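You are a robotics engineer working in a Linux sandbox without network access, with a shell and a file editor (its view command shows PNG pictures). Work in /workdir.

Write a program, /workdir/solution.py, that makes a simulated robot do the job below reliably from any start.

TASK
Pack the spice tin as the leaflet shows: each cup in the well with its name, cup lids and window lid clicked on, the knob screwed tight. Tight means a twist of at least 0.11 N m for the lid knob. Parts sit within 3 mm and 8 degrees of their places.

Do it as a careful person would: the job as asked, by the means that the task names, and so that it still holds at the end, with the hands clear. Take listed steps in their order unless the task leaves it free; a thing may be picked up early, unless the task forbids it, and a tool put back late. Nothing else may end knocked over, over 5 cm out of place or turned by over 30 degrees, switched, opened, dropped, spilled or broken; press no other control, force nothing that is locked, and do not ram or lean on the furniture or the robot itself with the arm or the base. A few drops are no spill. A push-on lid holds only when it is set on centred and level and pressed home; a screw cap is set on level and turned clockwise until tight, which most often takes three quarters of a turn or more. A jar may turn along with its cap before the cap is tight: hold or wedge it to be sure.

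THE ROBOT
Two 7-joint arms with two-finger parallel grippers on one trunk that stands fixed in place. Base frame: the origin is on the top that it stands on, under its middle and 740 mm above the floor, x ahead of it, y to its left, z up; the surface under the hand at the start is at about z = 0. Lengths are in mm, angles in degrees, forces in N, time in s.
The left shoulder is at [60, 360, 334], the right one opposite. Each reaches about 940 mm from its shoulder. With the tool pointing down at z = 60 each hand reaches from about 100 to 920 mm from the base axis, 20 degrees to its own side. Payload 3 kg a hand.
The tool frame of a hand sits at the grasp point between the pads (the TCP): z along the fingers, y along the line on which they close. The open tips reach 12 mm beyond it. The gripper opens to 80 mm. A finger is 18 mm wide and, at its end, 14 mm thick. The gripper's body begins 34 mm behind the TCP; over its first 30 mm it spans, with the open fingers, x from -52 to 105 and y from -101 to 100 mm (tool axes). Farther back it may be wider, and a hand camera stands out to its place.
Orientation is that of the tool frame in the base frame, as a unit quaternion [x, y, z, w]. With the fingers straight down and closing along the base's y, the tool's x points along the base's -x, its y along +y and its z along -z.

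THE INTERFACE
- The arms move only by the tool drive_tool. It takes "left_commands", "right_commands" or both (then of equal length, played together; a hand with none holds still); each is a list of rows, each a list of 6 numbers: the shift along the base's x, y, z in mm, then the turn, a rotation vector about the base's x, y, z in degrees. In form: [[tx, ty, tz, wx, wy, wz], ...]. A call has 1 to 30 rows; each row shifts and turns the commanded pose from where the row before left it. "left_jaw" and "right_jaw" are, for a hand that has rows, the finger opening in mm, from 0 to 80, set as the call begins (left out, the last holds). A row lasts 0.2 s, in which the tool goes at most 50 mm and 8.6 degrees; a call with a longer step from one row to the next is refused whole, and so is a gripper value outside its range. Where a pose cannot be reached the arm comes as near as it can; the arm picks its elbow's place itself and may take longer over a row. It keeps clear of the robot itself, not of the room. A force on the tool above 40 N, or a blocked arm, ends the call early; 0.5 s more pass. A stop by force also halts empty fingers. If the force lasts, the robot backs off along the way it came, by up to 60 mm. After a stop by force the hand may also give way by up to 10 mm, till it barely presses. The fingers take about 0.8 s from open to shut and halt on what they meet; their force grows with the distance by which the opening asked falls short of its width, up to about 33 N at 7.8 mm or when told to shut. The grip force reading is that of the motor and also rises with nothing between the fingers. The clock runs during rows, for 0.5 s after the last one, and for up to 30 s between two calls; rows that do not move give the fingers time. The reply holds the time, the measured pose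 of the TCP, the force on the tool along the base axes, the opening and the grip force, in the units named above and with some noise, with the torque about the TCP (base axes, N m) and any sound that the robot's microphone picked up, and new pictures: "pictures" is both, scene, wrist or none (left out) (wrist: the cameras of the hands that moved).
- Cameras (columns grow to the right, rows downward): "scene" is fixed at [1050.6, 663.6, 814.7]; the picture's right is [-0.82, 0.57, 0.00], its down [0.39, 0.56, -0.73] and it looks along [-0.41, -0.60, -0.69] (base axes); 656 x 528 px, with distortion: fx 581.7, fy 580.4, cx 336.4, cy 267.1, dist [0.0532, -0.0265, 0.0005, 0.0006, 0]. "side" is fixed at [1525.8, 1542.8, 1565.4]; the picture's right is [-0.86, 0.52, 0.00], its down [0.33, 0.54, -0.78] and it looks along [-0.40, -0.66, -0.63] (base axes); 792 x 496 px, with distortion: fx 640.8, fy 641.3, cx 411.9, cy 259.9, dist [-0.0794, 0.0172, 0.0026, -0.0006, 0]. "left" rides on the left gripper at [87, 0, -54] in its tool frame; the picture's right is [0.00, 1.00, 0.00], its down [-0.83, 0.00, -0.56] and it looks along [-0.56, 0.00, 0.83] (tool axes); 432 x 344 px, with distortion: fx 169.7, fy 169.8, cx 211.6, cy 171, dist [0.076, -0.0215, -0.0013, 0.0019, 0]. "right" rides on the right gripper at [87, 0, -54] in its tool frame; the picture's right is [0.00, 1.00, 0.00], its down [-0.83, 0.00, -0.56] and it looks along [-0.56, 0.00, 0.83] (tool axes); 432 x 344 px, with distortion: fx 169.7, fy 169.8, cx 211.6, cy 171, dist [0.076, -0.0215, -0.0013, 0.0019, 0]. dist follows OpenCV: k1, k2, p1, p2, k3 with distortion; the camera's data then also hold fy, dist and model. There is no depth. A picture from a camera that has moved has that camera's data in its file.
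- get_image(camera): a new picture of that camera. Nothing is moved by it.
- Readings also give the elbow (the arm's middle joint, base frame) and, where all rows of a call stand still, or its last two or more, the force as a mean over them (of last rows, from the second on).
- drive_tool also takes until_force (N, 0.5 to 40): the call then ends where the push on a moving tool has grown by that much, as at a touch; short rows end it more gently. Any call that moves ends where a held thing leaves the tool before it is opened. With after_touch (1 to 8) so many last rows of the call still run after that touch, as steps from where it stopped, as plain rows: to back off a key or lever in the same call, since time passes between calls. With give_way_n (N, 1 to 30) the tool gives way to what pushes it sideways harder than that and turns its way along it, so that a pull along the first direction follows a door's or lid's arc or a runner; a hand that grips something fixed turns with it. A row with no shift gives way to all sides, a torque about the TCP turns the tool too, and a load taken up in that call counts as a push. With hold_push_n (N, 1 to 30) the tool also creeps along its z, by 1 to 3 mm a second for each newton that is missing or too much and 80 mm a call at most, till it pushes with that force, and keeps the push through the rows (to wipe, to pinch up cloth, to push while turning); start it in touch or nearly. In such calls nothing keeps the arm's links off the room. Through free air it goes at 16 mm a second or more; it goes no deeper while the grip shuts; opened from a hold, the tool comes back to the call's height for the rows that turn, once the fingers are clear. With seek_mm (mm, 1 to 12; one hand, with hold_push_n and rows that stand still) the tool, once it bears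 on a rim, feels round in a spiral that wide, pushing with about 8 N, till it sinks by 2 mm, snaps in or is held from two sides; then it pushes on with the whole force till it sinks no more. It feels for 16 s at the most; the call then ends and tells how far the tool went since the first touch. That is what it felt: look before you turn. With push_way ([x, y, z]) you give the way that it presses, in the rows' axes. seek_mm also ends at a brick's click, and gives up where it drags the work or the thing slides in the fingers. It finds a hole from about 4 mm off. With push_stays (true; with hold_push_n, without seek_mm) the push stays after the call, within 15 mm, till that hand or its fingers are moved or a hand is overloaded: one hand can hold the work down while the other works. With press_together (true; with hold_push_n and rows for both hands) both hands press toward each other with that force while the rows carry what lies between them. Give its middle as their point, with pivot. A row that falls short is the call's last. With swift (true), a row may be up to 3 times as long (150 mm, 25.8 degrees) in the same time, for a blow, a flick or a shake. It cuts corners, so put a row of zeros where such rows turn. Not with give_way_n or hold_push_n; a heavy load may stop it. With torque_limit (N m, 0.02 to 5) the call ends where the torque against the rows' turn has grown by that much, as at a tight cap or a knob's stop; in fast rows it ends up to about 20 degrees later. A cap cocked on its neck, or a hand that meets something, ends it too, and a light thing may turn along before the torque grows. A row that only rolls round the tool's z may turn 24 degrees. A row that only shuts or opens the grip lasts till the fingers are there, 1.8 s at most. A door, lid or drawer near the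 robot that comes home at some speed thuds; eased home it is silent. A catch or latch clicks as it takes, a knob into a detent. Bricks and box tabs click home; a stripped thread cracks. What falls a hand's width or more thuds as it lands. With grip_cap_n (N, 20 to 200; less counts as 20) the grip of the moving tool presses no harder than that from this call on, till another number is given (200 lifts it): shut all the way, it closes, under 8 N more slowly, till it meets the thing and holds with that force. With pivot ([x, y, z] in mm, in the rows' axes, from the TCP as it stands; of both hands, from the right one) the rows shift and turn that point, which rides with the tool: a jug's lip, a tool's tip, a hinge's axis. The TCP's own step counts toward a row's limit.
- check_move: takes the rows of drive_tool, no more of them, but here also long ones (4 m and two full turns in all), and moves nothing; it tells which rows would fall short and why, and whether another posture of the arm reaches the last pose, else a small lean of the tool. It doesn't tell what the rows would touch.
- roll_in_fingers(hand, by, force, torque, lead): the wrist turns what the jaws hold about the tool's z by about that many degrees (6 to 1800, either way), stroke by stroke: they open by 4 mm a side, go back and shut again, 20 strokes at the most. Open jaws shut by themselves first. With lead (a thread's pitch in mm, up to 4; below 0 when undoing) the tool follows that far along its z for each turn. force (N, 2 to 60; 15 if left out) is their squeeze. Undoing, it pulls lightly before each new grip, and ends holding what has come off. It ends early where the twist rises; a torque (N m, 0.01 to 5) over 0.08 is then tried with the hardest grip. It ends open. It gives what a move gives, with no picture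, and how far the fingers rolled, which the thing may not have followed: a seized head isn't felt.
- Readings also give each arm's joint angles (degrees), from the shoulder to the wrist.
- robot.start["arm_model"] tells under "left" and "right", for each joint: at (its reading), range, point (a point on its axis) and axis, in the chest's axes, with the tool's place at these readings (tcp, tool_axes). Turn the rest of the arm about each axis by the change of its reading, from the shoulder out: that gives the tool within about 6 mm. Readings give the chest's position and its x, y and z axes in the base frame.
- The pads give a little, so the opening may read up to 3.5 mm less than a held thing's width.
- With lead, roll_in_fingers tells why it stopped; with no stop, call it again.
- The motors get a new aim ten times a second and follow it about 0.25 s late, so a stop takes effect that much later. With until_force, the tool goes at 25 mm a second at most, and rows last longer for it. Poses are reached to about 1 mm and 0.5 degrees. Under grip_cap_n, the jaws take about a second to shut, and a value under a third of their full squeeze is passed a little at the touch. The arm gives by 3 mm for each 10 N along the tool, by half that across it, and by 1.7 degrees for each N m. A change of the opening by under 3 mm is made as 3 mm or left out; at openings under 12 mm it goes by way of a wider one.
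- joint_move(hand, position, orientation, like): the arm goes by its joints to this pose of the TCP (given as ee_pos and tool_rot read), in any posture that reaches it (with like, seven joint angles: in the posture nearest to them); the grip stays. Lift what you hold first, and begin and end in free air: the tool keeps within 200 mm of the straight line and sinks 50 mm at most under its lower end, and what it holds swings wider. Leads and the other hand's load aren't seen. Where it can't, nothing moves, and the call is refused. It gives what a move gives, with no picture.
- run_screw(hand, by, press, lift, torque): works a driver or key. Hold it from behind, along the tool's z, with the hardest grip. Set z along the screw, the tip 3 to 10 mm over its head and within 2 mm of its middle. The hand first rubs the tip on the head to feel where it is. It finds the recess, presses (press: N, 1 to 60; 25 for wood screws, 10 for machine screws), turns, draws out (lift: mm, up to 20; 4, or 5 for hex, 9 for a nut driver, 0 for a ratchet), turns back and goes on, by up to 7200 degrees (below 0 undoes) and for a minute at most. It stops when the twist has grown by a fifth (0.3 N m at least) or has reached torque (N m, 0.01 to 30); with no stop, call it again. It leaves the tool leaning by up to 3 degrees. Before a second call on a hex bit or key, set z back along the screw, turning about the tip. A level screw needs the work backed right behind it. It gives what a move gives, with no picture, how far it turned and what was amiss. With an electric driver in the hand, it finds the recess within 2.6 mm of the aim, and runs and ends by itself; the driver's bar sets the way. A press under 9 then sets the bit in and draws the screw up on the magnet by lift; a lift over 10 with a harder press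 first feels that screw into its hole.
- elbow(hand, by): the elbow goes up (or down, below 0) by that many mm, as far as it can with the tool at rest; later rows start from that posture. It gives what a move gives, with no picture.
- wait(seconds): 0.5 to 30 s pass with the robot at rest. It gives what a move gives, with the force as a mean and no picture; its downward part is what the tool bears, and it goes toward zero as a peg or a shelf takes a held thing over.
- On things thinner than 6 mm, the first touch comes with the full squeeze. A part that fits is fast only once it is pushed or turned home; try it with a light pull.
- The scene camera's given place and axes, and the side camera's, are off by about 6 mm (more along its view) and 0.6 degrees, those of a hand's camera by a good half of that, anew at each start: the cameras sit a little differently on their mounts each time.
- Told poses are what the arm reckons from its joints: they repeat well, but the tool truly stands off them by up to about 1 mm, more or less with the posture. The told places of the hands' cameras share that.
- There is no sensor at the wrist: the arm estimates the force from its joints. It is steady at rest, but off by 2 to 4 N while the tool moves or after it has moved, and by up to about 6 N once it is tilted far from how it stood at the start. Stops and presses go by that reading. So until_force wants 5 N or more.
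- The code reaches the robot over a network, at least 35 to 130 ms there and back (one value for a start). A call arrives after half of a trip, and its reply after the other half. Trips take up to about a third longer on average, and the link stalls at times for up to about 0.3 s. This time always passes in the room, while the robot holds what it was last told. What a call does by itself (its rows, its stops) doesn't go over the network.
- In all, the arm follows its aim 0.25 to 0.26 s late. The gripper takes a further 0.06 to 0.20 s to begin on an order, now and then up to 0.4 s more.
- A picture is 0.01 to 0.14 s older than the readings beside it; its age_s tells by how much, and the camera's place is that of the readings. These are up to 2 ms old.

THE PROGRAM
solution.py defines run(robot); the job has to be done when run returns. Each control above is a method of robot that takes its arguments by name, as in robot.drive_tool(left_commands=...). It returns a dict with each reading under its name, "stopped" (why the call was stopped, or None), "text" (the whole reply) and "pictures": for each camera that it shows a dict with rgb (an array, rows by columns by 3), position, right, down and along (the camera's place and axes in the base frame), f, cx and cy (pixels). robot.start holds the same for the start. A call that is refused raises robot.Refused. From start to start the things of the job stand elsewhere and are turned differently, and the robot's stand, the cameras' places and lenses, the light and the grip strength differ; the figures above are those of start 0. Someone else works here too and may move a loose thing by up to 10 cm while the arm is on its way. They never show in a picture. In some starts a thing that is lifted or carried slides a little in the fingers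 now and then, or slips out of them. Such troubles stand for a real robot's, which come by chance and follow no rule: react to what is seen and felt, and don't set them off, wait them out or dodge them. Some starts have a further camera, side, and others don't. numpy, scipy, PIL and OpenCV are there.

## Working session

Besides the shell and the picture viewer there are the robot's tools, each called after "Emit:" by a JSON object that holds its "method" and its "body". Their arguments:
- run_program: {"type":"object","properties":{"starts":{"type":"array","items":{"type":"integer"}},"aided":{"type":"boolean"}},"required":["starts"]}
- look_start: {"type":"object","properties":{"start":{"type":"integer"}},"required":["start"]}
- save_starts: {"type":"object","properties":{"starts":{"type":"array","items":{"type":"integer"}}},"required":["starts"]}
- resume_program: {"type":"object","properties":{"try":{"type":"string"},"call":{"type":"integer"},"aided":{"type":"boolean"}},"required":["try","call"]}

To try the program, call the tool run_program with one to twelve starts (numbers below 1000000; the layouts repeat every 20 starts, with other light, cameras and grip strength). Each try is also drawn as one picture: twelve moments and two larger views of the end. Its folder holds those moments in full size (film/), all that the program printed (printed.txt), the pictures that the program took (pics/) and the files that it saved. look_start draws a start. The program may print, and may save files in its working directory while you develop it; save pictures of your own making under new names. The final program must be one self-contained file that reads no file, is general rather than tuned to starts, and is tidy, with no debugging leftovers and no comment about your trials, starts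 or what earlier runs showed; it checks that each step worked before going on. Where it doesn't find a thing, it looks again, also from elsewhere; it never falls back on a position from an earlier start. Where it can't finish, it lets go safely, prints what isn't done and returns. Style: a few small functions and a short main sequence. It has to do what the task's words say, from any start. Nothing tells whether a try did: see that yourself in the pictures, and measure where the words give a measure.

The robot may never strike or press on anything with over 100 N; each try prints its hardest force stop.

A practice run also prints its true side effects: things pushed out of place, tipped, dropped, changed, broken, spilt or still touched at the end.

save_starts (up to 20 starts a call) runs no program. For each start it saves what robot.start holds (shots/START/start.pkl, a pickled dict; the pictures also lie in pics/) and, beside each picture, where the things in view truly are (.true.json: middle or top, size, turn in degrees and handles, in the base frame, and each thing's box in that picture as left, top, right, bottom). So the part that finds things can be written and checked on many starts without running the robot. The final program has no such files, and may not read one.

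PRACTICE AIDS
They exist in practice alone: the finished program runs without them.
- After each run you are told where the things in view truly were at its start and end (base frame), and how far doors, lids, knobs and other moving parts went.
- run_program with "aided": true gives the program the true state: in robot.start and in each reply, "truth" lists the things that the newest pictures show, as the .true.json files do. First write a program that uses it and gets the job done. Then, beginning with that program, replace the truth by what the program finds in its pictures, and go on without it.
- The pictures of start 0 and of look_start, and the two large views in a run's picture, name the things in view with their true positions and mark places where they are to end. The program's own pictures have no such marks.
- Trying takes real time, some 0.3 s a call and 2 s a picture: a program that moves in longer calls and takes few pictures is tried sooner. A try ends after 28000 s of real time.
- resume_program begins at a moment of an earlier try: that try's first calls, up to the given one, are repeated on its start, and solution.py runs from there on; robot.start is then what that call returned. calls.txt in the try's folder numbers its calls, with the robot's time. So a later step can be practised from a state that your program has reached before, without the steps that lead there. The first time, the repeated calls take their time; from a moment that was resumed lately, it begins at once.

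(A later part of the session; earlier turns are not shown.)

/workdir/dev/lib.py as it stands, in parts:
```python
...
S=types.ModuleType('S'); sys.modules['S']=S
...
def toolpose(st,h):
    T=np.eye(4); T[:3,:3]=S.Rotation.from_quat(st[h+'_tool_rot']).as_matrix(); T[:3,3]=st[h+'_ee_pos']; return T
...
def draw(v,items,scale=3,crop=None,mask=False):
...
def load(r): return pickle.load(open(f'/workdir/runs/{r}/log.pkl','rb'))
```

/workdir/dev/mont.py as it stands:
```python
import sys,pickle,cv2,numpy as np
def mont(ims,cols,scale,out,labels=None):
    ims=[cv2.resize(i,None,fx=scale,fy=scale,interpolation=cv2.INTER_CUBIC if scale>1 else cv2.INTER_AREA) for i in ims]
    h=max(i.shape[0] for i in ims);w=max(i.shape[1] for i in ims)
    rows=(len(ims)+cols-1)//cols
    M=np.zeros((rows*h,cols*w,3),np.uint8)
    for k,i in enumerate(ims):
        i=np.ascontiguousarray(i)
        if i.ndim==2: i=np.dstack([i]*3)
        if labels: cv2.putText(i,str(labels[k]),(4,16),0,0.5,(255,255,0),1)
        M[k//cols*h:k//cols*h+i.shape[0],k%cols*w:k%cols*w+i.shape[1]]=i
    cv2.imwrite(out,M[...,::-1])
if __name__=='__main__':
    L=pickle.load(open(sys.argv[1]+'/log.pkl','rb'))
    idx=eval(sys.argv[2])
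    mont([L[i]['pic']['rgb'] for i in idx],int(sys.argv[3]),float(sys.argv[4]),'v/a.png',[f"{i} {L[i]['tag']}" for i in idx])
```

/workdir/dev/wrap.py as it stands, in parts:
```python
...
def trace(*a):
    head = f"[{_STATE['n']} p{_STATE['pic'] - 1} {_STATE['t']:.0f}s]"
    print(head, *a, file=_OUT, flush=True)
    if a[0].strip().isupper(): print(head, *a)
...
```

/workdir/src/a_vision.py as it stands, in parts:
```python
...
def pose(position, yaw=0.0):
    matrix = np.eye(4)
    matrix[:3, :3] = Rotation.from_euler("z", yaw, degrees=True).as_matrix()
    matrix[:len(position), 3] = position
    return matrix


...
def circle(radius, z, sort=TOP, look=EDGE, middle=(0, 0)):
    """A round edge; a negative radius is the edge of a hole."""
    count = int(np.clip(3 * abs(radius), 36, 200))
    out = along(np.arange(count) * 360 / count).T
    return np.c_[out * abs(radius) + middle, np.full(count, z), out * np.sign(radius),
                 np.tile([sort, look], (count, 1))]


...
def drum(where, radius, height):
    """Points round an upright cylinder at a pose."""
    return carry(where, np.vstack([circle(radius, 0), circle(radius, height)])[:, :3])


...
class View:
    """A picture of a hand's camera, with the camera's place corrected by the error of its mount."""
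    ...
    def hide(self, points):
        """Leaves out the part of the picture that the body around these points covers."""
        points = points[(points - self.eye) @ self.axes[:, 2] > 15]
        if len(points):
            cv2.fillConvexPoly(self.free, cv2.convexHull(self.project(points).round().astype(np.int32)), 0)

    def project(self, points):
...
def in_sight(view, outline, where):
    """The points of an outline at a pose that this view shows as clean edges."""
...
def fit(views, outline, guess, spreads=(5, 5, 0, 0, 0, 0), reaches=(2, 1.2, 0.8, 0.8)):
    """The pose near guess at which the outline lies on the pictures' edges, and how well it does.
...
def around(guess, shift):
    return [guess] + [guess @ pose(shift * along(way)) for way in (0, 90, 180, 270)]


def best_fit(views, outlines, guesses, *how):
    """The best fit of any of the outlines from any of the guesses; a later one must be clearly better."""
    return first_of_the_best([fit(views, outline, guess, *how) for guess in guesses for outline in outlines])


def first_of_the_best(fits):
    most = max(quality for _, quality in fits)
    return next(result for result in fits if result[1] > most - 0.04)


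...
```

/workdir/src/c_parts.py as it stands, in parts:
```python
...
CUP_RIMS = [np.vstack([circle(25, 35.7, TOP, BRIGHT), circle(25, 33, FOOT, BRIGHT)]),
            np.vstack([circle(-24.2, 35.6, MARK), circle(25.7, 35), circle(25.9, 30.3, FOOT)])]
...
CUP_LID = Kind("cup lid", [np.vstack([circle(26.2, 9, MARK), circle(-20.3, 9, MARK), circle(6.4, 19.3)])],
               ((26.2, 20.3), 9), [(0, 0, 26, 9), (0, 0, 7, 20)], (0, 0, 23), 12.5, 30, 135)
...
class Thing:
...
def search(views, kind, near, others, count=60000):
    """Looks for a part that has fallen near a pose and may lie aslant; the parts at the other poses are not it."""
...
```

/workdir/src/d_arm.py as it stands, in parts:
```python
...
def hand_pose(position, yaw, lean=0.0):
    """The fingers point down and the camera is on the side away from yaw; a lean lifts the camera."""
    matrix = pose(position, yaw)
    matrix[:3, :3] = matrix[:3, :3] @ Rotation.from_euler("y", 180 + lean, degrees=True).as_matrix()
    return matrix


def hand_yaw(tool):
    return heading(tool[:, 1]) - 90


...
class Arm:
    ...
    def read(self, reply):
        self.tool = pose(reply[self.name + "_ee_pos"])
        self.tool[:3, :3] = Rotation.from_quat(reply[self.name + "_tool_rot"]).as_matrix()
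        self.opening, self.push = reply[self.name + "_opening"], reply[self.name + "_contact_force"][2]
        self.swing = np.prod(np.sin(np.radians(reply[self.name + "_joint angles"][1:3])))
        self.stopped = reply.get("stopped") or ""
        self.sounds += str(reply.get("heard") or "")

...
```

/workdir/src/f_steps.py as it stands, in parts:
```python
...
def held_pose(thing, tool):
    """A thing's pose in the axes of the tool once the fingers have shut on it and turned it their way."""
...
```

Emit:
{"method": "run_program", "body": {"starts": [82], "aided": true}}

```text
start 82: the program ran to its end; ended at 1211 s after 676 calls; force stops 0; side effects: none; picture: runs/052_start82/film.png
truly, at the start (base frame, mm): spice tin middle [504.0, -92.0, 41.0], turned 86.0 degrees; turmeric cup middle [722.0, -387.0, 18.0], turned -114.0 degrees; chilli cup middle [702.0, -559.0, 18.0], turned 45.0 degrees; mint cup middle [716.0, -278.0, 18.0], turned 88.0 degrees; cumin cup middle [667.0, -67.0, 18.0], turned 82.0 degrees; salt cup middle [711.0, -184.0, 18.0], turned -141.0 degrees; mustard cup middle [505.0, -540.0, 18.0], turned 84.0 degrees; rock salt cup middle [298.0, -459.0, 18.0], turned 65.0 degrees; inner lid middle [517.0, -336.0, 10.0], turned 91.0 degrees; spice scoop middle [644.0, -217.0, 7.0], turned 90.0 degrees; spice scoop middle [649.0, 49.0, 7.0], turned 93.0 degrees; cup lid middle [720.0, 55.0, 10.0], turned 150.0 degrees; cup lid middle [677.0, 302.0, 10.0], turned 140.0 degrees; cup lid middle [696.0, 141.0, 10.0], turned 95.0 degrees; cup lid middle [621.0, 409.0, 10.0], turned -9.0 degrees; cup lid middle [726.0, 419.0, 10.0], turned 149.0 degrees
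truly, at the end (base frame, mm): spice tin middle [502.0, -93.0, 41.0], turned 86.0 degrees; turmeric cup middle [503.0, -92.0, 22.0], turned -109.0 degrees; chilli cup middle [507.0, -26.0, 22.0], turned 130.0 degrees; mint cup middle [448.0, -54.0, 22.0], turned -157.0 degrees; cumin cup middle [442.0, -120.0, 22.0], turned -110.0 degrees; salt cup middle [497.0, -160.0, 22.0], turned -86.0 degrees; mustard cup middle [556.0, -130.0, 22.0], turned 48.0 degrees; rock salt cup middle [563.0, -64.0, 22.0], turned 60.0 degrees; inner lid middle [503.0, -92.0, 68.0], turned 85.0 degrees; spice scoop middle [550.0, -97.0, 69.0], turned 85.0 degrees; spice scoop middle [454.0, -89.0, 69.0], turned 85.0 degrees; cup lid middle [503.0, -92.0, 44.0], turned -146.0 degrees; cup lid middle [448.0, -54.0, 44.0], turned -25.0 degrees; cup lid middle [507.0, -26.0, 44.0], turned -3.0 degrees; cup lid middle [497.0, -160.0, 44.0], turned -84.0 degrees; cup lid middle [563.0, -64.0, 44.0], turned -165.0 degrees
[296 p62 491s] SLIP cup lid [679.9 180.8  67.4] snap
Looking round, as the cup lid has gone astray.
[300 p63 498s] FELL [('cup lid', [683.0, 179.0, 10.0], 0, [0.0, 20.0])] tin [503.1 -91.3]
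[311 p65 514s] SLIP cup lid [682.3 179.4  68.4] snap
Looking round, as the cup lid has gone astray.
[314 p66 517s] FELL [('cup lid', [684.0, 179.0, 10.0], 0, [0.0, 20.0])] tin [503.1 -91.3]
The tin is packed and the knob is tight.
[676 p121 1211s] END 19
```

```bash
cd /workdir && grep 'calibrated\|glint' runs/052_start82/trace.txt; awk '/fetch turmeric lid/,/fetch inner/' runs/052_start82/trace.txt | grep -v 'width\|press\| take' | cut -c1-150
```

```text
[15 p5 26s] calibrated [ 5.2 -1.2 -3.3 -0.1 -0.2 -0. ] 0.9207317073170732 5
[15 p5 26s] glint [0.4 1.1] 0.6723891273247496 balance [-2.2  0.   1.3]
[37 p15 77s] calibrated [-0.4  2.8  3.1 -0.3  0.1 -0.1] 0.8746303962152573 4
[37 p15 77s] glint [0.5 0.8] 0.743065693430657 balance [-1.9  0.   5.2]
[255 p58 432s]  fetch turmeric lid left yaw -40 plain True [718.  56.] [(array([718.7,  55.9]), 0.93)]
[258 p59 438s]   second [0.1 0.1] 0.0 0.82
[266 p60 451s]   hold [-0.   0.  -0.1] tilt 0.1 0.83
[266 p60 451s]   track [503.1 -91.3] 85.2 0.76 first 0.76 0.0
[266 p60 451s]   base turmeric [-0.2 -0.2] [0.4 1.2] 1.0
[272 p60 459s]   entry [-0.1  0.2  8.1]
[273 p60 462s]   set [503.3 -90.2  57.2] gap 1.1 [503.3 -90.9  58.3] 2.0 
[287 p61 476s]  fetch chilli lid left yaw -40 plain True [695.2 141.6] [(array([694.8, 141.7]), 0.93)]
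[290 p62 481s]   second [ 0.  -0.2] 0.0 0.84
[296 p62 491s] SLIP cup lid [679.9 180.8  67.4] snap
[298 p62 494s]    elbow -0.35 -0.14 [ 0.1  0.  -0.8] 
[300 p63 498s] FELL [('cup lid', [683.0, 179.0, 10.0], 0, [0.0, 20.0])] tin [503.1 -91.3]
[302 p64 502s]  fetch chilli lid left yaw -10 plain True [682.  179.3] [(array([682.2, 178.9]), 0.81)]
[305 p65 506s]   second [ 0.1 -0.1] 0.0 0.85
[311 p65 514s] SLIP cup lid [682.3 179.4  68.4] snap
[314 p66 517s] FELL [('cup lid', [684.0, 179.0, 10.0], 0, [0.0, 20.0])] tin [503.1 -91.3]
[316 p67 521s]  fetch chilli lid left yaw -60 plain True [676.4 302.2] [(array([675.9, 302.2]), 0.91)]
[319 p68 526s]   second [0.  1.3] 0.0 0.0
[322 p69 531s]  fetch chilli lid left yaw -100 plain True [682.5 180.1] [(array([682.5, 180.2]), 0.8)]
[325 p70 536s]   second [0.3 0.1] 0.0 0.76
[333 p71 551s]   hold [-0.2 -0.1 -0. ] tilt 0.1 0.77
[333 p71 551s]   track [502.9 -91.4] 85.5 0.77 first 0.77 0.0
[333 p71 551s]   base chilli [ 0.8 -0.6] [ 5.7 66.1] 0.97
[336 p71 557s]   entry [-0.3  0.2  8.9]
[337 p71 559s]   set [508.8 -25.   56.4] gap 1.4 [509.2 -25.3  57.8] 1.6 
[348 p72 572s]  fetch mint lid left yaw -20 plain True [675.9 302.2] []
[352 p74 579s]  fetch mint lid left yaw -50 plain True [601.8 333.1] [(array([601.4, 333.3]), 0.92)]
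[355 p75 583s]   second [0.  0.1] 0.0 0.92
[366 p76 602s]   hold [ 0.4 -0.1  0.2] tilt 0.1 0.67
[366 p76 602s]   track [503.1 -90.8] 85.8 0.89 first 0.89 0.0
[366 p76 602s]   base mint [0.2 0. ] [-55.6  38.2] 1.0
[372 p76 610s]   entry [0.  0.7 8.6]
[373 p76 612s]   set [448.  -53.   57.3] gap 1.1 [448.7 -53.8  58.4] 1.7 
[385 p77 629s]  fetch cumin lid left yaw -20 plain True [398.6 356.7] [(array([397.8, 355.6]), 0.93)]
[388 p78 634s]   second [-0.4  0.4] 0.0 0.95
[396 p79 651s]   hold [ 0.9 -0.  -0.3] tilt 0.2 0.52
[396 p79 651s]   track [503.2 -90.6] 85.7 0.65 first 0.65 0.0
[396 p79 651s]   base cumin [-0.5  0.4] [-59.6 -28.6] 0.99
[399 p79 656s]   entry [-0.2  0.1  8.7]
[400 p79 659s]   set [ 443.5 -119.3   57.4] gap 0.8 [ 443.8 -119.8   58.2] 1.4 
[411 p79 671s]    elbow 0.33 0.08 [ 0.5 -0.4 -0.8] 
[413 p80 676s]  fetch salt lid left yaw -20 plain True [620.1 409. ] [(array([620.7, 408.5]), 0.84)]
[416 p81 681s]   second [-0.6  0.4] 0.0 0.85
[424 p82 697s]   hold [ 1.6 -0.   0.5] tilt 0.6 0.56
[424 p82 697s]   track [502.8 -90.7] 84.7 0.73 first 0.73 0.0
[424 p82 697s]   base salt [-1.4  0. ] [ -5.1 -66.9] 0.66
[430 p82 705s]   entry [-0.4 -0.   9.4]
[431 p82 708s]   set [ 497.8 -157.3   56.4] gap -1.1 [ 497.2 -157.9   55.3] 0.1 
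[442 p83 721s]  fetch mustard lid left yaw -40 plain True [428.1 447.9] [(array([427.6, 448.5]), 0.94)]
[445 p84 726s]   second [ 0.4 -0.3] 0.0 0.95
[456 p85 744s]   hold [0.7 0.  0.2] tilt 0.5 0.71
[456 p85 744s]   track [502.4 -90.7] 84.9 0.74 first 0.73 0.0
[456 p85 744s]   base mustard [-0.1 -0.6] [ 54.3 -38.3] 0.91
[462 p85 753s]   entry [-0.2  0.3  9.7]
[463 p85 756s]   set [ 556.4 -128.8   57.5] gap 0.8 [ 556.7 -128.9   58.3] 0.9 
[474 p86 769s]  fetch rock salt lid left yaw -20 plain True [724.6 418.8] [(array([724.5, 418.9]), 0.81)]
[477 p87 774s]   second [ 0.  -0.2] 0.0 0.85
[487 p87 790s]    elbow -0.44 -0.14 [ 0.3  0.5 -0.1] 
[489 p88 793s]   hold [ 1.1 -0.   0.8] tilt 0.1 0.88
[489 p88 793s]   track [502.1 -90.6] 85.1 0.68 first 0.68 0.0
[489 p88 793s]   base rock salt [-0.  -0.9] [60.7 27.6] 0.78
[492 p88 798s]   entry [-0.   0.1  9.2]
[493 p88 801s]   set [562.3 -63.1  56.8] gap 1.2 [563.3 -63.6  58. ] 0.5 
[514 p93 827s]   track [502.2 -90.4] 85.0 0.82 first 0.82 0.0
[514 p93 827s]   rim [502.9 -90.7] [ 0.7 -0.3] 0.66
[514 p93 827s]   base turmeric lid [-0.2 -0. ] [0.5 1. ] 0.86
[514 p93 827s]   base chilli lid [0.6 1.2] [ 5.1 66.8] 0.96
[514 p93 827s]   base mint lid [-0.4 -0.7] [-54.3  38.5] 0.93
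[514 p93 827s]   base cumin lid [0.4 0.2] [-60.1 -27.5] 0.88
[514 p93 827s]   base salt lid [-0.1  0.8] [ -5.6 -66.9] 0.8
[514 p93 827s]   base mustard lid [0.7 0.7] [ 53.8 -37.5] 0.84
[514 p93 827s]   base rock salt lid [1.  0.2] [60.7 28.5] 0.85
[518 p94 838s]  fetch inner lid right yaw 21 plain True [ 517.2 -336.3] [(array([ 517.7, -335.7]), 0.8)]
```

```bash
cd /workdir && cat > dev/replay.py <<'E'
import sys; sys.path.insert(0,'/workdir/dev')
from lib import *
import json
def picview(run,name,mount,opening,ref):
    """ref: a log entry of the same start and camera, to get the camera's place in the tool"""
    d=json.load(open(f'/workdir/runs/{run}/pics/{name}.json')); d['rgb']=cv2.imread(f'/workdir/runs/{run}/pics/{name}.png')[...,::-1].copy()
    def cam(p):
        T=np.eye(4); T[:3,:3]=S.Rotation.from_matrix(np.array([p[a] for a in('right','down','along')]).T).as_matrix(); T[:3,3]=p['position']; return T
    tool=cam(d)@np.linalg.inv(cam(ref['pic']))@toolpose(ref['state'],ref['cam'])
    d['position']=np.array(d['position'])
    return S.View(d,tool,opening,mount)
E
python3 - <<'E'
import sys; sys.path.insert(0,'/workdir/dev')
from replay import *
L=load('052_start82'); ref=L[82]; m=ref['mount']
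ims=[];lab=[]
for name,spice in (('391_left','mint'),('412_left','mint'),('448_left','mint'),('477_left','cumin'),('508_left','salt'),('515_left','salt'),('526_left','salt'),('536_left','salt'),('546_left','salt')):
    v=picview('051_start82',name,m,12.5,ref)
    exp=v.tool@S.held_pose(S.Thing(S.CUP_LID,'',S.pose(v.tool[:3,3]-[0,0,23])),S.hand_pose(v.tool[:3,3],S.hand_yaw(v.tool)))
    res=[S.fit([v],S.CUP_LID.outlines[-1],exp@S.pose([x,0,z]),(3,0.1,0.7,0,1,0),(2.5,1.5,1,0.6)) for z in (0,-3) for x in (0,-4,4)]
    free=max([S.fit([v],S.CUP_LID.outlines[-1],exp@S.pose([x,0,z]),(3,1,3,4,6,0),(2.5,1.5,1,0.6)) for z in (0,-3) for x in (0,-4,4)],key=lambda r:r[1])
    w,q=S.first_of_the_best(res)
    rel=lambda w:(np.linalg.inv(exp)@w)
    cup0=S.pose(v.tool[:2,3].tolist()+[4])
    im=draw(v,[(S.CUP_LID.outlines[-1],w)],scale=4)
    v.hide(S.drum(w,27,20))
    c,cq=S.best_fit([v],S.CUP_RIMS,S.around(cup0,2),(2,2,0,0,0,0),(1,0.8,0.6))
    print(name,'tool',v.tool[:3,3],round(S.hand_yaw(v.tool)),'hold',rel(res[0][0])[:3,3],round(res[0][1],2),rel(w)[:3,3],round(q,2),'free',rel(free[0])[:3,3],S.Rotation.from_matrix(rel(free[0])[:3,:3]).as_rotvec(degrees=True),round(free[1],2),'cup',c[:2,3],round(cq,2))
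    for o in S.CUP_RIMS[:1]:
        _,P,_=S.in_sight(v,o,c)
        for u in (v.project(P)+0.5)*4-0.5: cv2.circle(im,(int(u[0]+.5),int(u[1]+.5)),1,(255,0,255),-1)
    ims.append(im[600:1120,600:1100]); lab.append(name)
mont(ims,3,1,'/tmp/a.png',lab)
E
```

```text
391_left tool [448.7  -54.58 134.93] -214 hold [-0.52 -0.02 -0.19] 0.43 [ 4.05 -0.03  0.31] 0.48 free [ 1.8  -0.5   1.97] [-0.14  2.35  0.  ] 0.74 cup [447.97 -53.52] 0.91
412_left tool [453.75 -57.12 134.92] -214 hold [-0.58 -0.01 -0.32] 0.33 [ 4.14 -0.03  0.36] 0.5 free [ 1.6  -0.52  2.28] [-0.21  2.38  0.  ] 0.76 cup [449.41 -54.97] 0.92
448_left tool [450.4  -55.19 135.82] -215 hold [-0.36 -0.05 -0.19] 0.55 [-0.36 -0.05 -0.19] 0.55 free [ 0.75 -0.4  -1.04] [ 0.35 -0.26  0.  ] 0.67 cup [449.85 -54.73] 1.0
477_left tool [ 444.73 -120.76  134.47] -154 hold [ 0.45 -0.09  0.25] 0.57 [ 0.45 -0.09  0.25] 0.57 free [ 0.84 -0.33 -0.  ] [ 0.53 -0.92 -0.  ] 0.66 cup [ 443.14 -120.42] 0.99
508_left tool [ 498.82 -156.36  134.89] -94 hold [-0.96 -0.   -0.16] 0.67 [-0.4  -0.06 -2.93] 0.72 free [ 0.14  0.03 -0.93] [ 0.9 -3.4  0. ] 0.75 cup [ 495.95 -156.47] 0.66
515_left tool [ 497.62 -156.04  134.89] -94 hold [-1.33  0.03  0.21] 0.6 [-1.33  0.03  0.21] 0.6 free [-0.92  0.55 -0.02] [ 2.5  -2.87 -0.  ] 0.72 cup [ 497.51 -155.54] 0.59
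526_left tool [ 497.56 -157.58  134.99] -94 hold [-1.4   0.01  0.04] 0.55 [-0.12 -0.11 -3.04] 0.7 free [ 0.37 -0.43 -3.55] [-0.14  0.54  0.  ] 0.71 cup [ 497.3  -158.56] 0.6
536_left tool [ 497.42 -158.57  134.53] -94 hold [-1.29  0.04 -0.24] 0.53 [ 0.02 -0.09 -3.09] 0.73 free [ 0.54 -0.42 -3.65] [-0.23  0.24 -0.  ] 0.73 cup [ 496.82 -157.78] 0.59
546_left tool [ 497.54 -159.88  135.12] -95 hold [-2.    0.01  1.17] 0.38 [ 1.09  0.01 -3.04] 0.57 free [ 3.19 -0.12 -2.67] [ 0.89 -9.4  -0.  ] 0.88 cup [ 497.56 -160.52] 0.69
```

View /tmp/a.png

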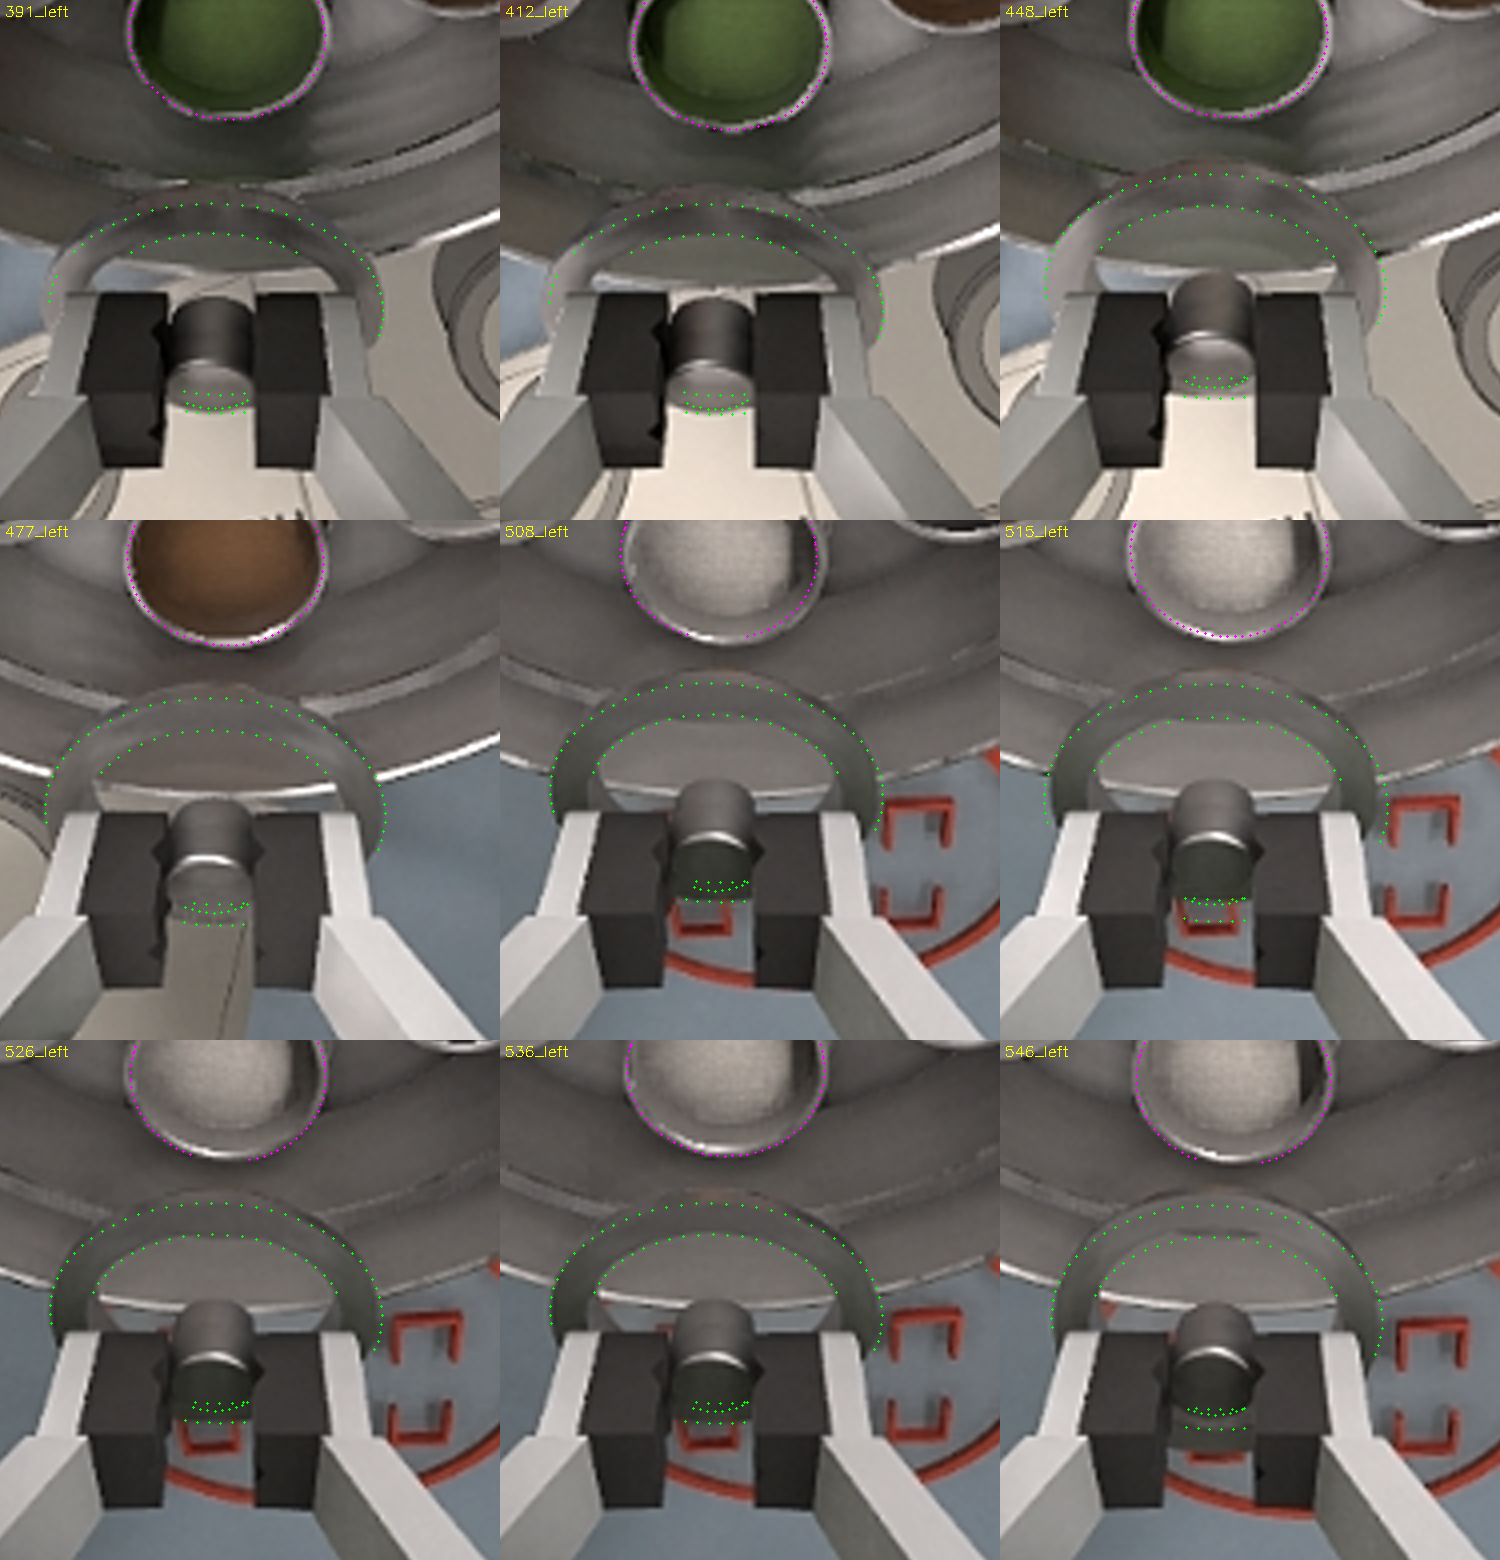

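```bash
cd /workdir && cat > dev/holds.py <<'E'
import sys; sys.path.insert(0,'/workdir/dev')
from replay import *
import re
H=[]
for path in sorted(glob.glob('/workdir/runs/049_*/log.pkl')+glob.glob('/workdir/runs/05*/log.pkl')):
    r=path.split('/')[-2]; L=load(r); tr=open(f'/workdir/runs/{r}/trace.txt').read()
    for m in re.finditer(r' p(\d+) \d+s\]   hold (.*)',tr):
        i=int(m[1]); l=L[i]
        s=re.search(rf' p{i} \d+s\]   set .*gap \S+ \[(.*?)\]',tr)
        H.append(dict(run=r,i=i,kind=l['held'],pic=l['pic'],tool=toolpose(l['state'],l['cam']),opening=l['state'][l['cam']+'_opening'],mount=l['mount'],grip=l['grip'],was=m[2],cam=l['cam'],z=s and float(s[1].split()[2])))
    if r=='052_start82':
        for name in '391 412 448 477 508 515 526 536 546'.split():
            v=picview('051_start82',name+'_left',L[82]['mount'],12.5,L[82])
            g=S.held_pose(S.Thing(S.CUP_LID,'',S.pose([0,0,0])),S.hand_pose([0,0,23],0))
            H.append(dict(run='051_start82',i=int(name),kind='cup lid',pic=v.picture,tool=v.tool,opening=12.5,mount=L[82]['mount'],grip=g,was='',cam='left',z=None))
pickle.dump(H,open('/tmp/holds.pkl','wb'))
import collections; print(collections.Counter(h['kind'] for h in H))
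for k in ('cup','cup lid','inner lid','scoop','window lid','knob'):
    q=np.array([float(h['was'].split()[-1]) for h in H if h['kind']==k and h['was']]); print(k,np.percentile(q,[0,10,25,50,75,100]))
    for h in H:
        if h['kind']==k and h['was']:
            d=np.array(h['was'].split(']')[0][1:].split(),float)
            if np.abs(d).max()>1.5: print('    ',h['run'],h['i'],h['was'],h['z'])
E
python3 dev/holds.py; python3 - <<'E'
import sys; sys.path.insert(0,'/workdir/dev')
from lib import *
H=[h for h in pickle.load(open('/tmp/holds.pkl','rb')) if h['kind']=='cup lid']
ims=[];lab=[]
o=np.vstack([S.circle(26.2,9,S.MARK),S.circle(-20.3,9,S.MARK),S.circle(26.2,0,S.FOOT),S.circle(6.4,19.3),S.circle(6.3,19.3,S.FOOT,S.BRIGHT),S.circle(6.5,9,S.FOOT)])
o=o[o[:,0]<14]
for h in H[::10][:12]:
    v=S.View(h['pic'],h['tool'],h['opening'],h['mount']); w=h['tool']@h['grip']
    im=draw(v,[(o,w)],scale=5); c=(v.project(w[:3,3]+[0,0,9])*5).astype(int)
    ims.append(im[c[1]-250:c[1]+130,c[0]-250:c[0]+250]); lab.append(f"{h['run']} {h['i']}")
mont(ims,3,1,'/tmp/a.png',lab)
E
```

```text
Counter({'cup lid': 129, 'cup': 119, 'scoop': 37, 'window lid': 24, 'knob': 18, 'inner lid': 17})
cup [0.58 0.67 0.76 0.8  0.84 0.99]
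     049_start59 23 [-1.4 -0.1 -3.6] tilt 0.3 0.79 49.2
     049_start60 43 [-2.3 -0.1  2.2] tilt 0.7 0.71 49.3
     049_start65 48 [-1.6  0.   0.7] tilt 0.3 0.66 49.4
     049_start76 43 [-2.  -0.   1.5] tilt 0.7 0.67 49.9
     050_start62 52 [ 0.1 -0.  -1.8] tilt 1.0 0.82 49.4
     050_start62 59 [-1.6 -0.   0.7] tilt 0.5 0.69 49.9
     050_start67 42 [-1.7  0.   1. ] tilt 0.4 0.8 49.1
     050_start68 39 [-1.9  0.   1.3] tilt 0.4 0.81 49.7
     050_start69 44 [-2.6 -0.   1. ] tilt 1.3 0.62 49.4
     052_start82 33 [-1.   0.1 -1.8] tilt 0.2 0.79 49.6
cup lid [0.35 0.52 0.57 0.65 0.73 0.89]
     049_start59 76 [ 2.3  0.  -3.2] tilt 0.2 0.4 None
     049_start59 77 [ 1.5 -0.   2. ] tilt 1.3 0.53 56.8
     052_start82 82 [ 1.6 -0.   0.5] tilt 0.6 0.56 55.3
inner lid [0.73 0.8  0.84 0.86 0.92 0.97]
scoop [0.54 0.6  0.64 0.69 0.76 0.96]
     049_start66 90 [-1.6 -0.1  0.1] tilt 0.5 0.87 77.3
window lid [0.4  0.66 0.81 0.84 0.89 0.94]
     049_start60 106 [ 0.4 -0.1 -6.3] tilt 0.2 0.55 109.4
     049_start76 96 [-0.3 -0.1 -2.9] tilt 0.6 0.89 105.1
     052_start82 118 [ 0.4  0.2 -4. ] tilt 0.3 0.94 105.3
knob [0.69 0.76 0.85 0.91 0.95 1.  ]
```

View /tmp/a.png

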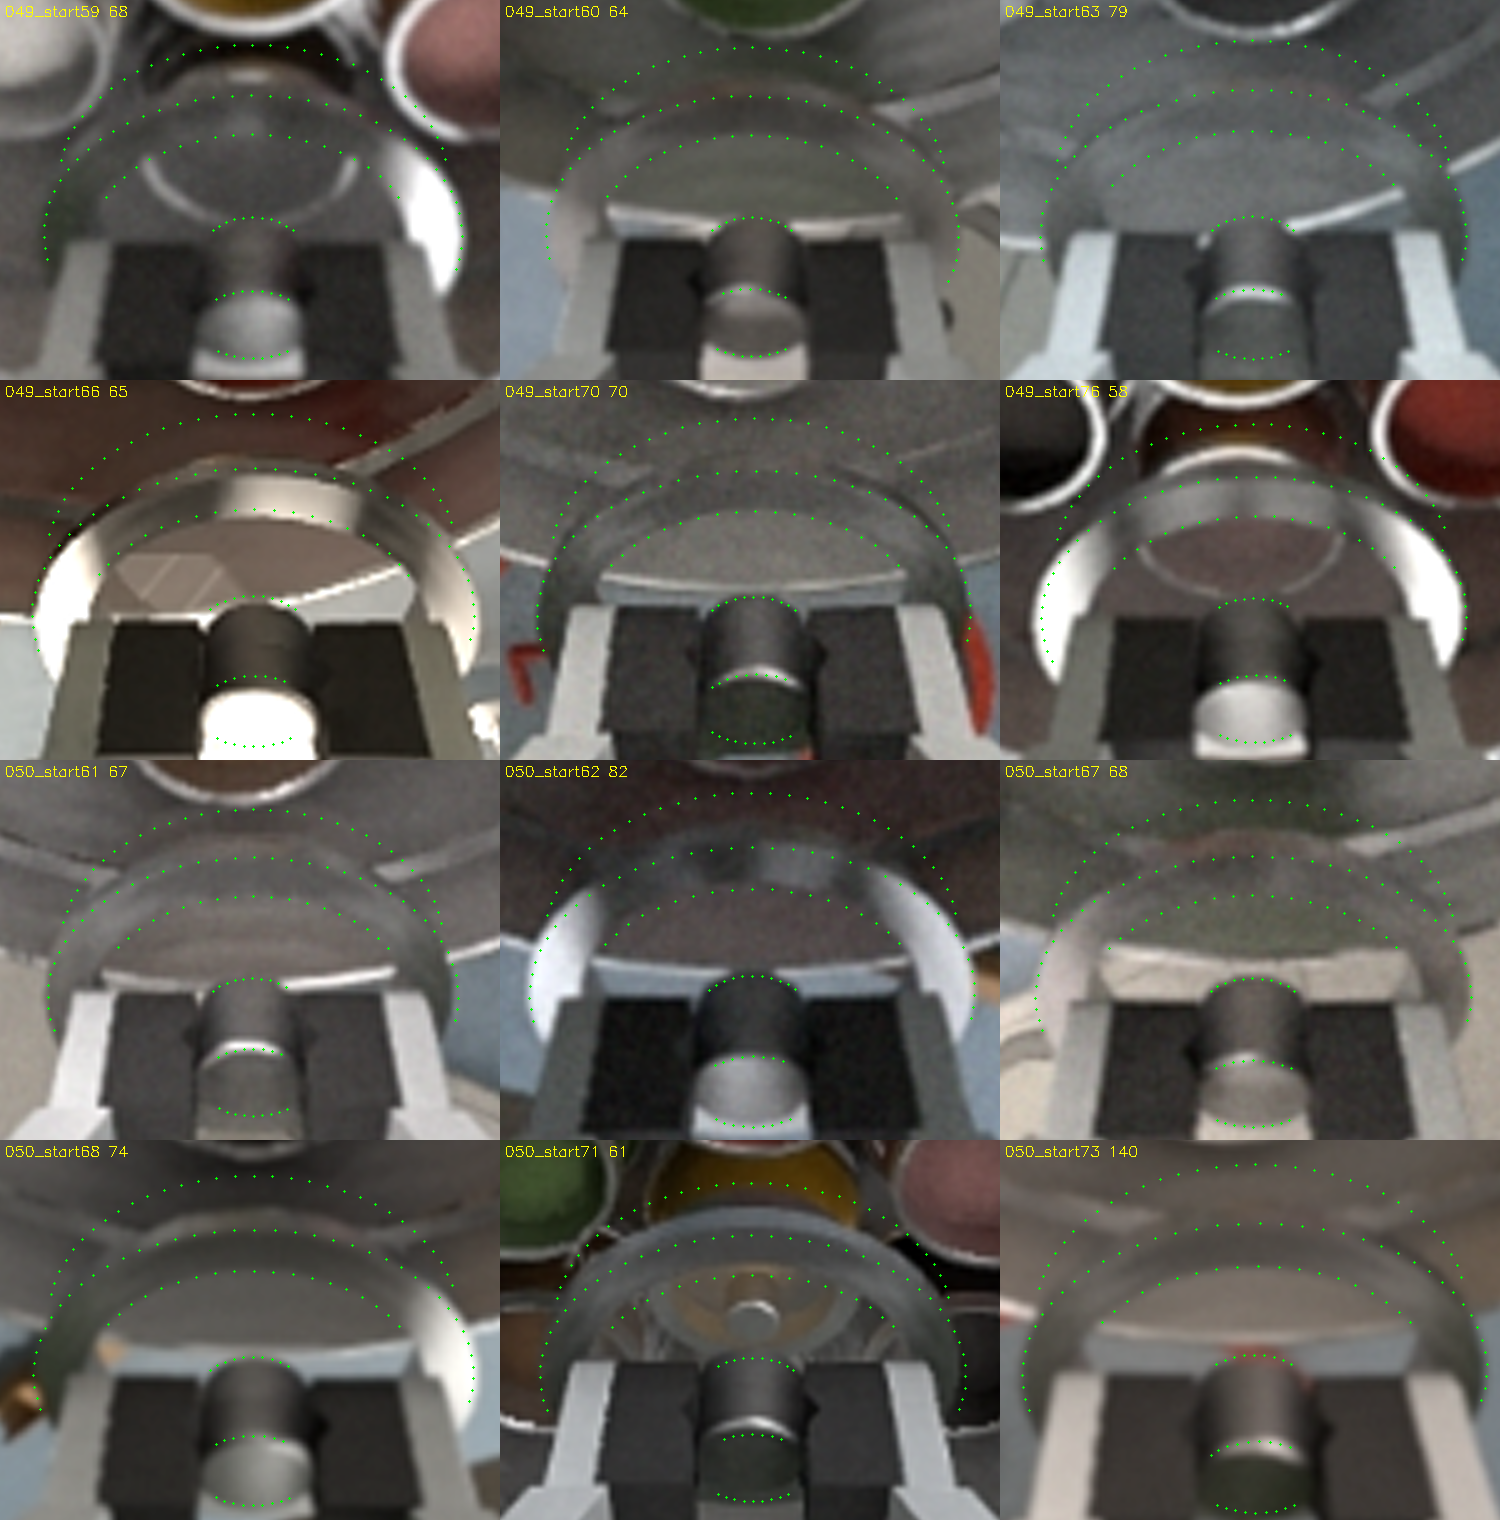

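```bash
cd /workdir && cat > dev/holdtest.py <<'E'
import sys; sys.path.insert(0,'/workdir/dev')
from lib import *
H=[h for h in pickle.load(open('/tmp/holds.pkl','rb')) if h['kind']=='cup lid']
V=[S.View(h['pic'],h['tool'],h['opening'],h['mount']) for h in H]
c=S.circle
def front(*parts): o=np.vstack(parts); return o[o[:,0]<14]
OUT={'old':S.CUP_LID.outlines[-1],
 'a':front(c(26.2,9,S.MARK),c(-20.3,9,S.MARK),c(6.4,19.3),c(6.5,9,S.FOOT)),
 'b':front(c(26.2,9,S.MARK),c(-20.3,9,S.MARK),c(6.4,19.3),c(6.5,9,S.FOOT),c(6.5,18.9,S.FOOT)),
 'c':front(c(26.2,9,S.MARK),c(-20.3,9,S.MARK),c(6.4,19.3),c(6.5,9,S.FOOT),c(6.5,18.9,S.FOOT),c(26.2,6,S.FOOT))}
def run(o,sp):
    R=[]
    for h,v in zip(H,V):
        e=h['tool']@h['grip']
        fits=[S.fit([v],o,e@S.pose([x,0,z]),sp,(2.5,1.5,1,0.6)) for z in (0,-3) for x in (0,-4,4)]
        w,q=S.first_of_the_best(fits); r=np.linalg.inv(e)@w
        R.append([*r[:3,3],S.Rotation.from_matrix(r[:3,:3]).as_rotvec(degrees=True)[1],q,fits[0][1]])
    return np.array(R)
if __name__=='__main__':
  for n in sys.argv[1].split(','):
    for sp in eval(sys.argv[2]):
        R=run(OUT[n],sp); ok=np.array([h['run'][:3]!='051' and (h['run'],h['i']) not in (('049_start59',76),('049_start59',77),('052_start82',82)) for h in H])
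        print(n,sp,'mean',R[ok].mean(0),'sd',R[ok].std(0),'q',np.percentile(R[ok,4],[0,10,50]),'big',(np.abs(R[ok,:3]).max(1)>1.5).sum())
        if len(sys.argv)>3:
          for h,r,k in zip(H,R,ok):
            if not k or np.abs(r[:3]).max()>1.5: print('    ',h['run'],h['i'],r,h['z'],'' if not k else '??')
E
(python3 dev/holdtest.py old,a "[(3,.1,.7,0,1,0),(3,.4,.7,0,1,0),(3,.4,2,0,1,0),(3,.4,2,0,3,0)]" > /tmp/h1.txt & python3 dev/holdtest.py b,c "[(3,.1,.7,0,1,0),(3,.4,.7,0,1,0),(3,.4,2,0,1,0),(3,.4,2,0,3,0)]" > /tmp/h2.txt; wait; cat /tmp/h1.txt /tmp/h2.txt)
```

```text
old (3, 0.1, 0.7, 0, 1, 0) mean [-0.09 -0.01  0.2  -0.2   0.66  0.66] sd [0.58 0.07 0.39 0.42 0.11 0.11] q [0.35 0.52 0.65] big 0
old (3, 0.4, 0.7, 0, 1, 0) mean [-0.02 -0.03  0.14 -0.21  0.69  0.69] sd [0.52 0.27 0.4  0.4  0.1  0.1 ] q [0.43 0.56 0.68] big 0
old (3, 0.4, 2, 0, 1, 0) mean [-0.05 -0.04  0.2  -0.23  0.69  0.69] sd [0.51 0.27 0.53 0.35 0.1  0.1 ] q [0.41 0.57 0.68] big 0
old (3, 0.4, 2, 0, 3, 0) mean [ 0.11 -0.03  0.2  -0.7   0.69  0.69] sd [0.66 0.27 0.56 1.37 0.1  0.1 ] q [0.44 0.57 0.69] big 3
a (3, 0.1, 0.7, 0, 1, 0) mean [-0.08 -0.01  0.26 -0.29  0.71  0.71] sd [0.56 0.07 0.38 0.3  0.12 0.12] q [0.31 0.57 0.71] big 1
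a (3, 0.4, 0.7, 0, 1, 0) mean [-0.02 -0.03  0.19 -0.29  0.74  0.74] sd [0.52 0.27 0.39 0.3  0.1  0.1 ] q [0.49 0.61 0.74] big 0
a (3, 0.4, 2, 0, 1, 0) mean [-0.06 -0.03  0.26 -0.29  0.75  0.74] sd [0.51 0.27 0.52 0.29 0.1  0.1 ] q [0.51 0.63 0.75] big 0
a (3, 0.4, 2, 0, 3, 0) mean [ 0.14 -0.03  0.28 -0.96  0.75  0.74] sd [0.56 0.27 0.53 1.4  0.1  0.11] q [0.51 0.64 0.74] big 2
b (3, 0.1, 0.7, 0, 1, 0) mean [-0.03 -0.01  0.21 -0.3   0.7   0.7 ] sd [0.57 0.08 0.44 0.31 0.09 0.09] q [0.38 0.58 0.69] big 0
b (3, 0.4, 0.7, 0, 1, 0) mean [ 0.01 -0.03  0.17 -0.31  0.72  0.72] sd [0.52 0.27 0.45 0.29 0.08 0.08] q [0.54 0.63 0.72] big 0
b (3, 0.4, 2, 0, 1, 0) mean [-0.04 -0.03  0.22 -0.31  0.72  0.72] sd [0.55 0.27 0.59 0.29 0.08 0.08] q [0.53 0.64 0.72] big 0
b (3, 0.4, 2, 0, 3, 0) mean [ 0.13 -0.03  0.24 -0.81  0.72  0.72] sd [0.6  0.27 0.62 0.83 0.08 0.08] q [0.53 0.64 0.72] big 3
c (3, 0.1, 0.7, 0, 1, 0) mean [ 0.23 -0.01  0.05 -0.47  0.65  0.65] sd [0.56 0.09 0.53 0.34 0.08 0.08] q [0.4  0.56 0.65] big 3
c (3, 0.4, 0.7, 0, 1, 0) mean [ 0.2  -0.02  0.06 -0.46  0.67  0.67] sd [0.5  0.28 0.47 0.33 0.07 0.07] q [0.54 0.59 0.67] big 2
c (3, 0.4, 2, 0, 1, 0) mean [ 0.17 -0.02  0.1  -0.45  0.67  0.67] sd [0.52 0.28 0.57 0.33 0.07 0.07] q [0.54 0.59 0.67] big 1
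c (3, 0.4, 2, 0, 3, 0) mean [ 0.37 -0.02  0.13 -1.03  0.68  0.67] sd [0.56 0.28 0.59 0.82 0.07 0.07] q [0.53 0.6  0.67] big 4
```

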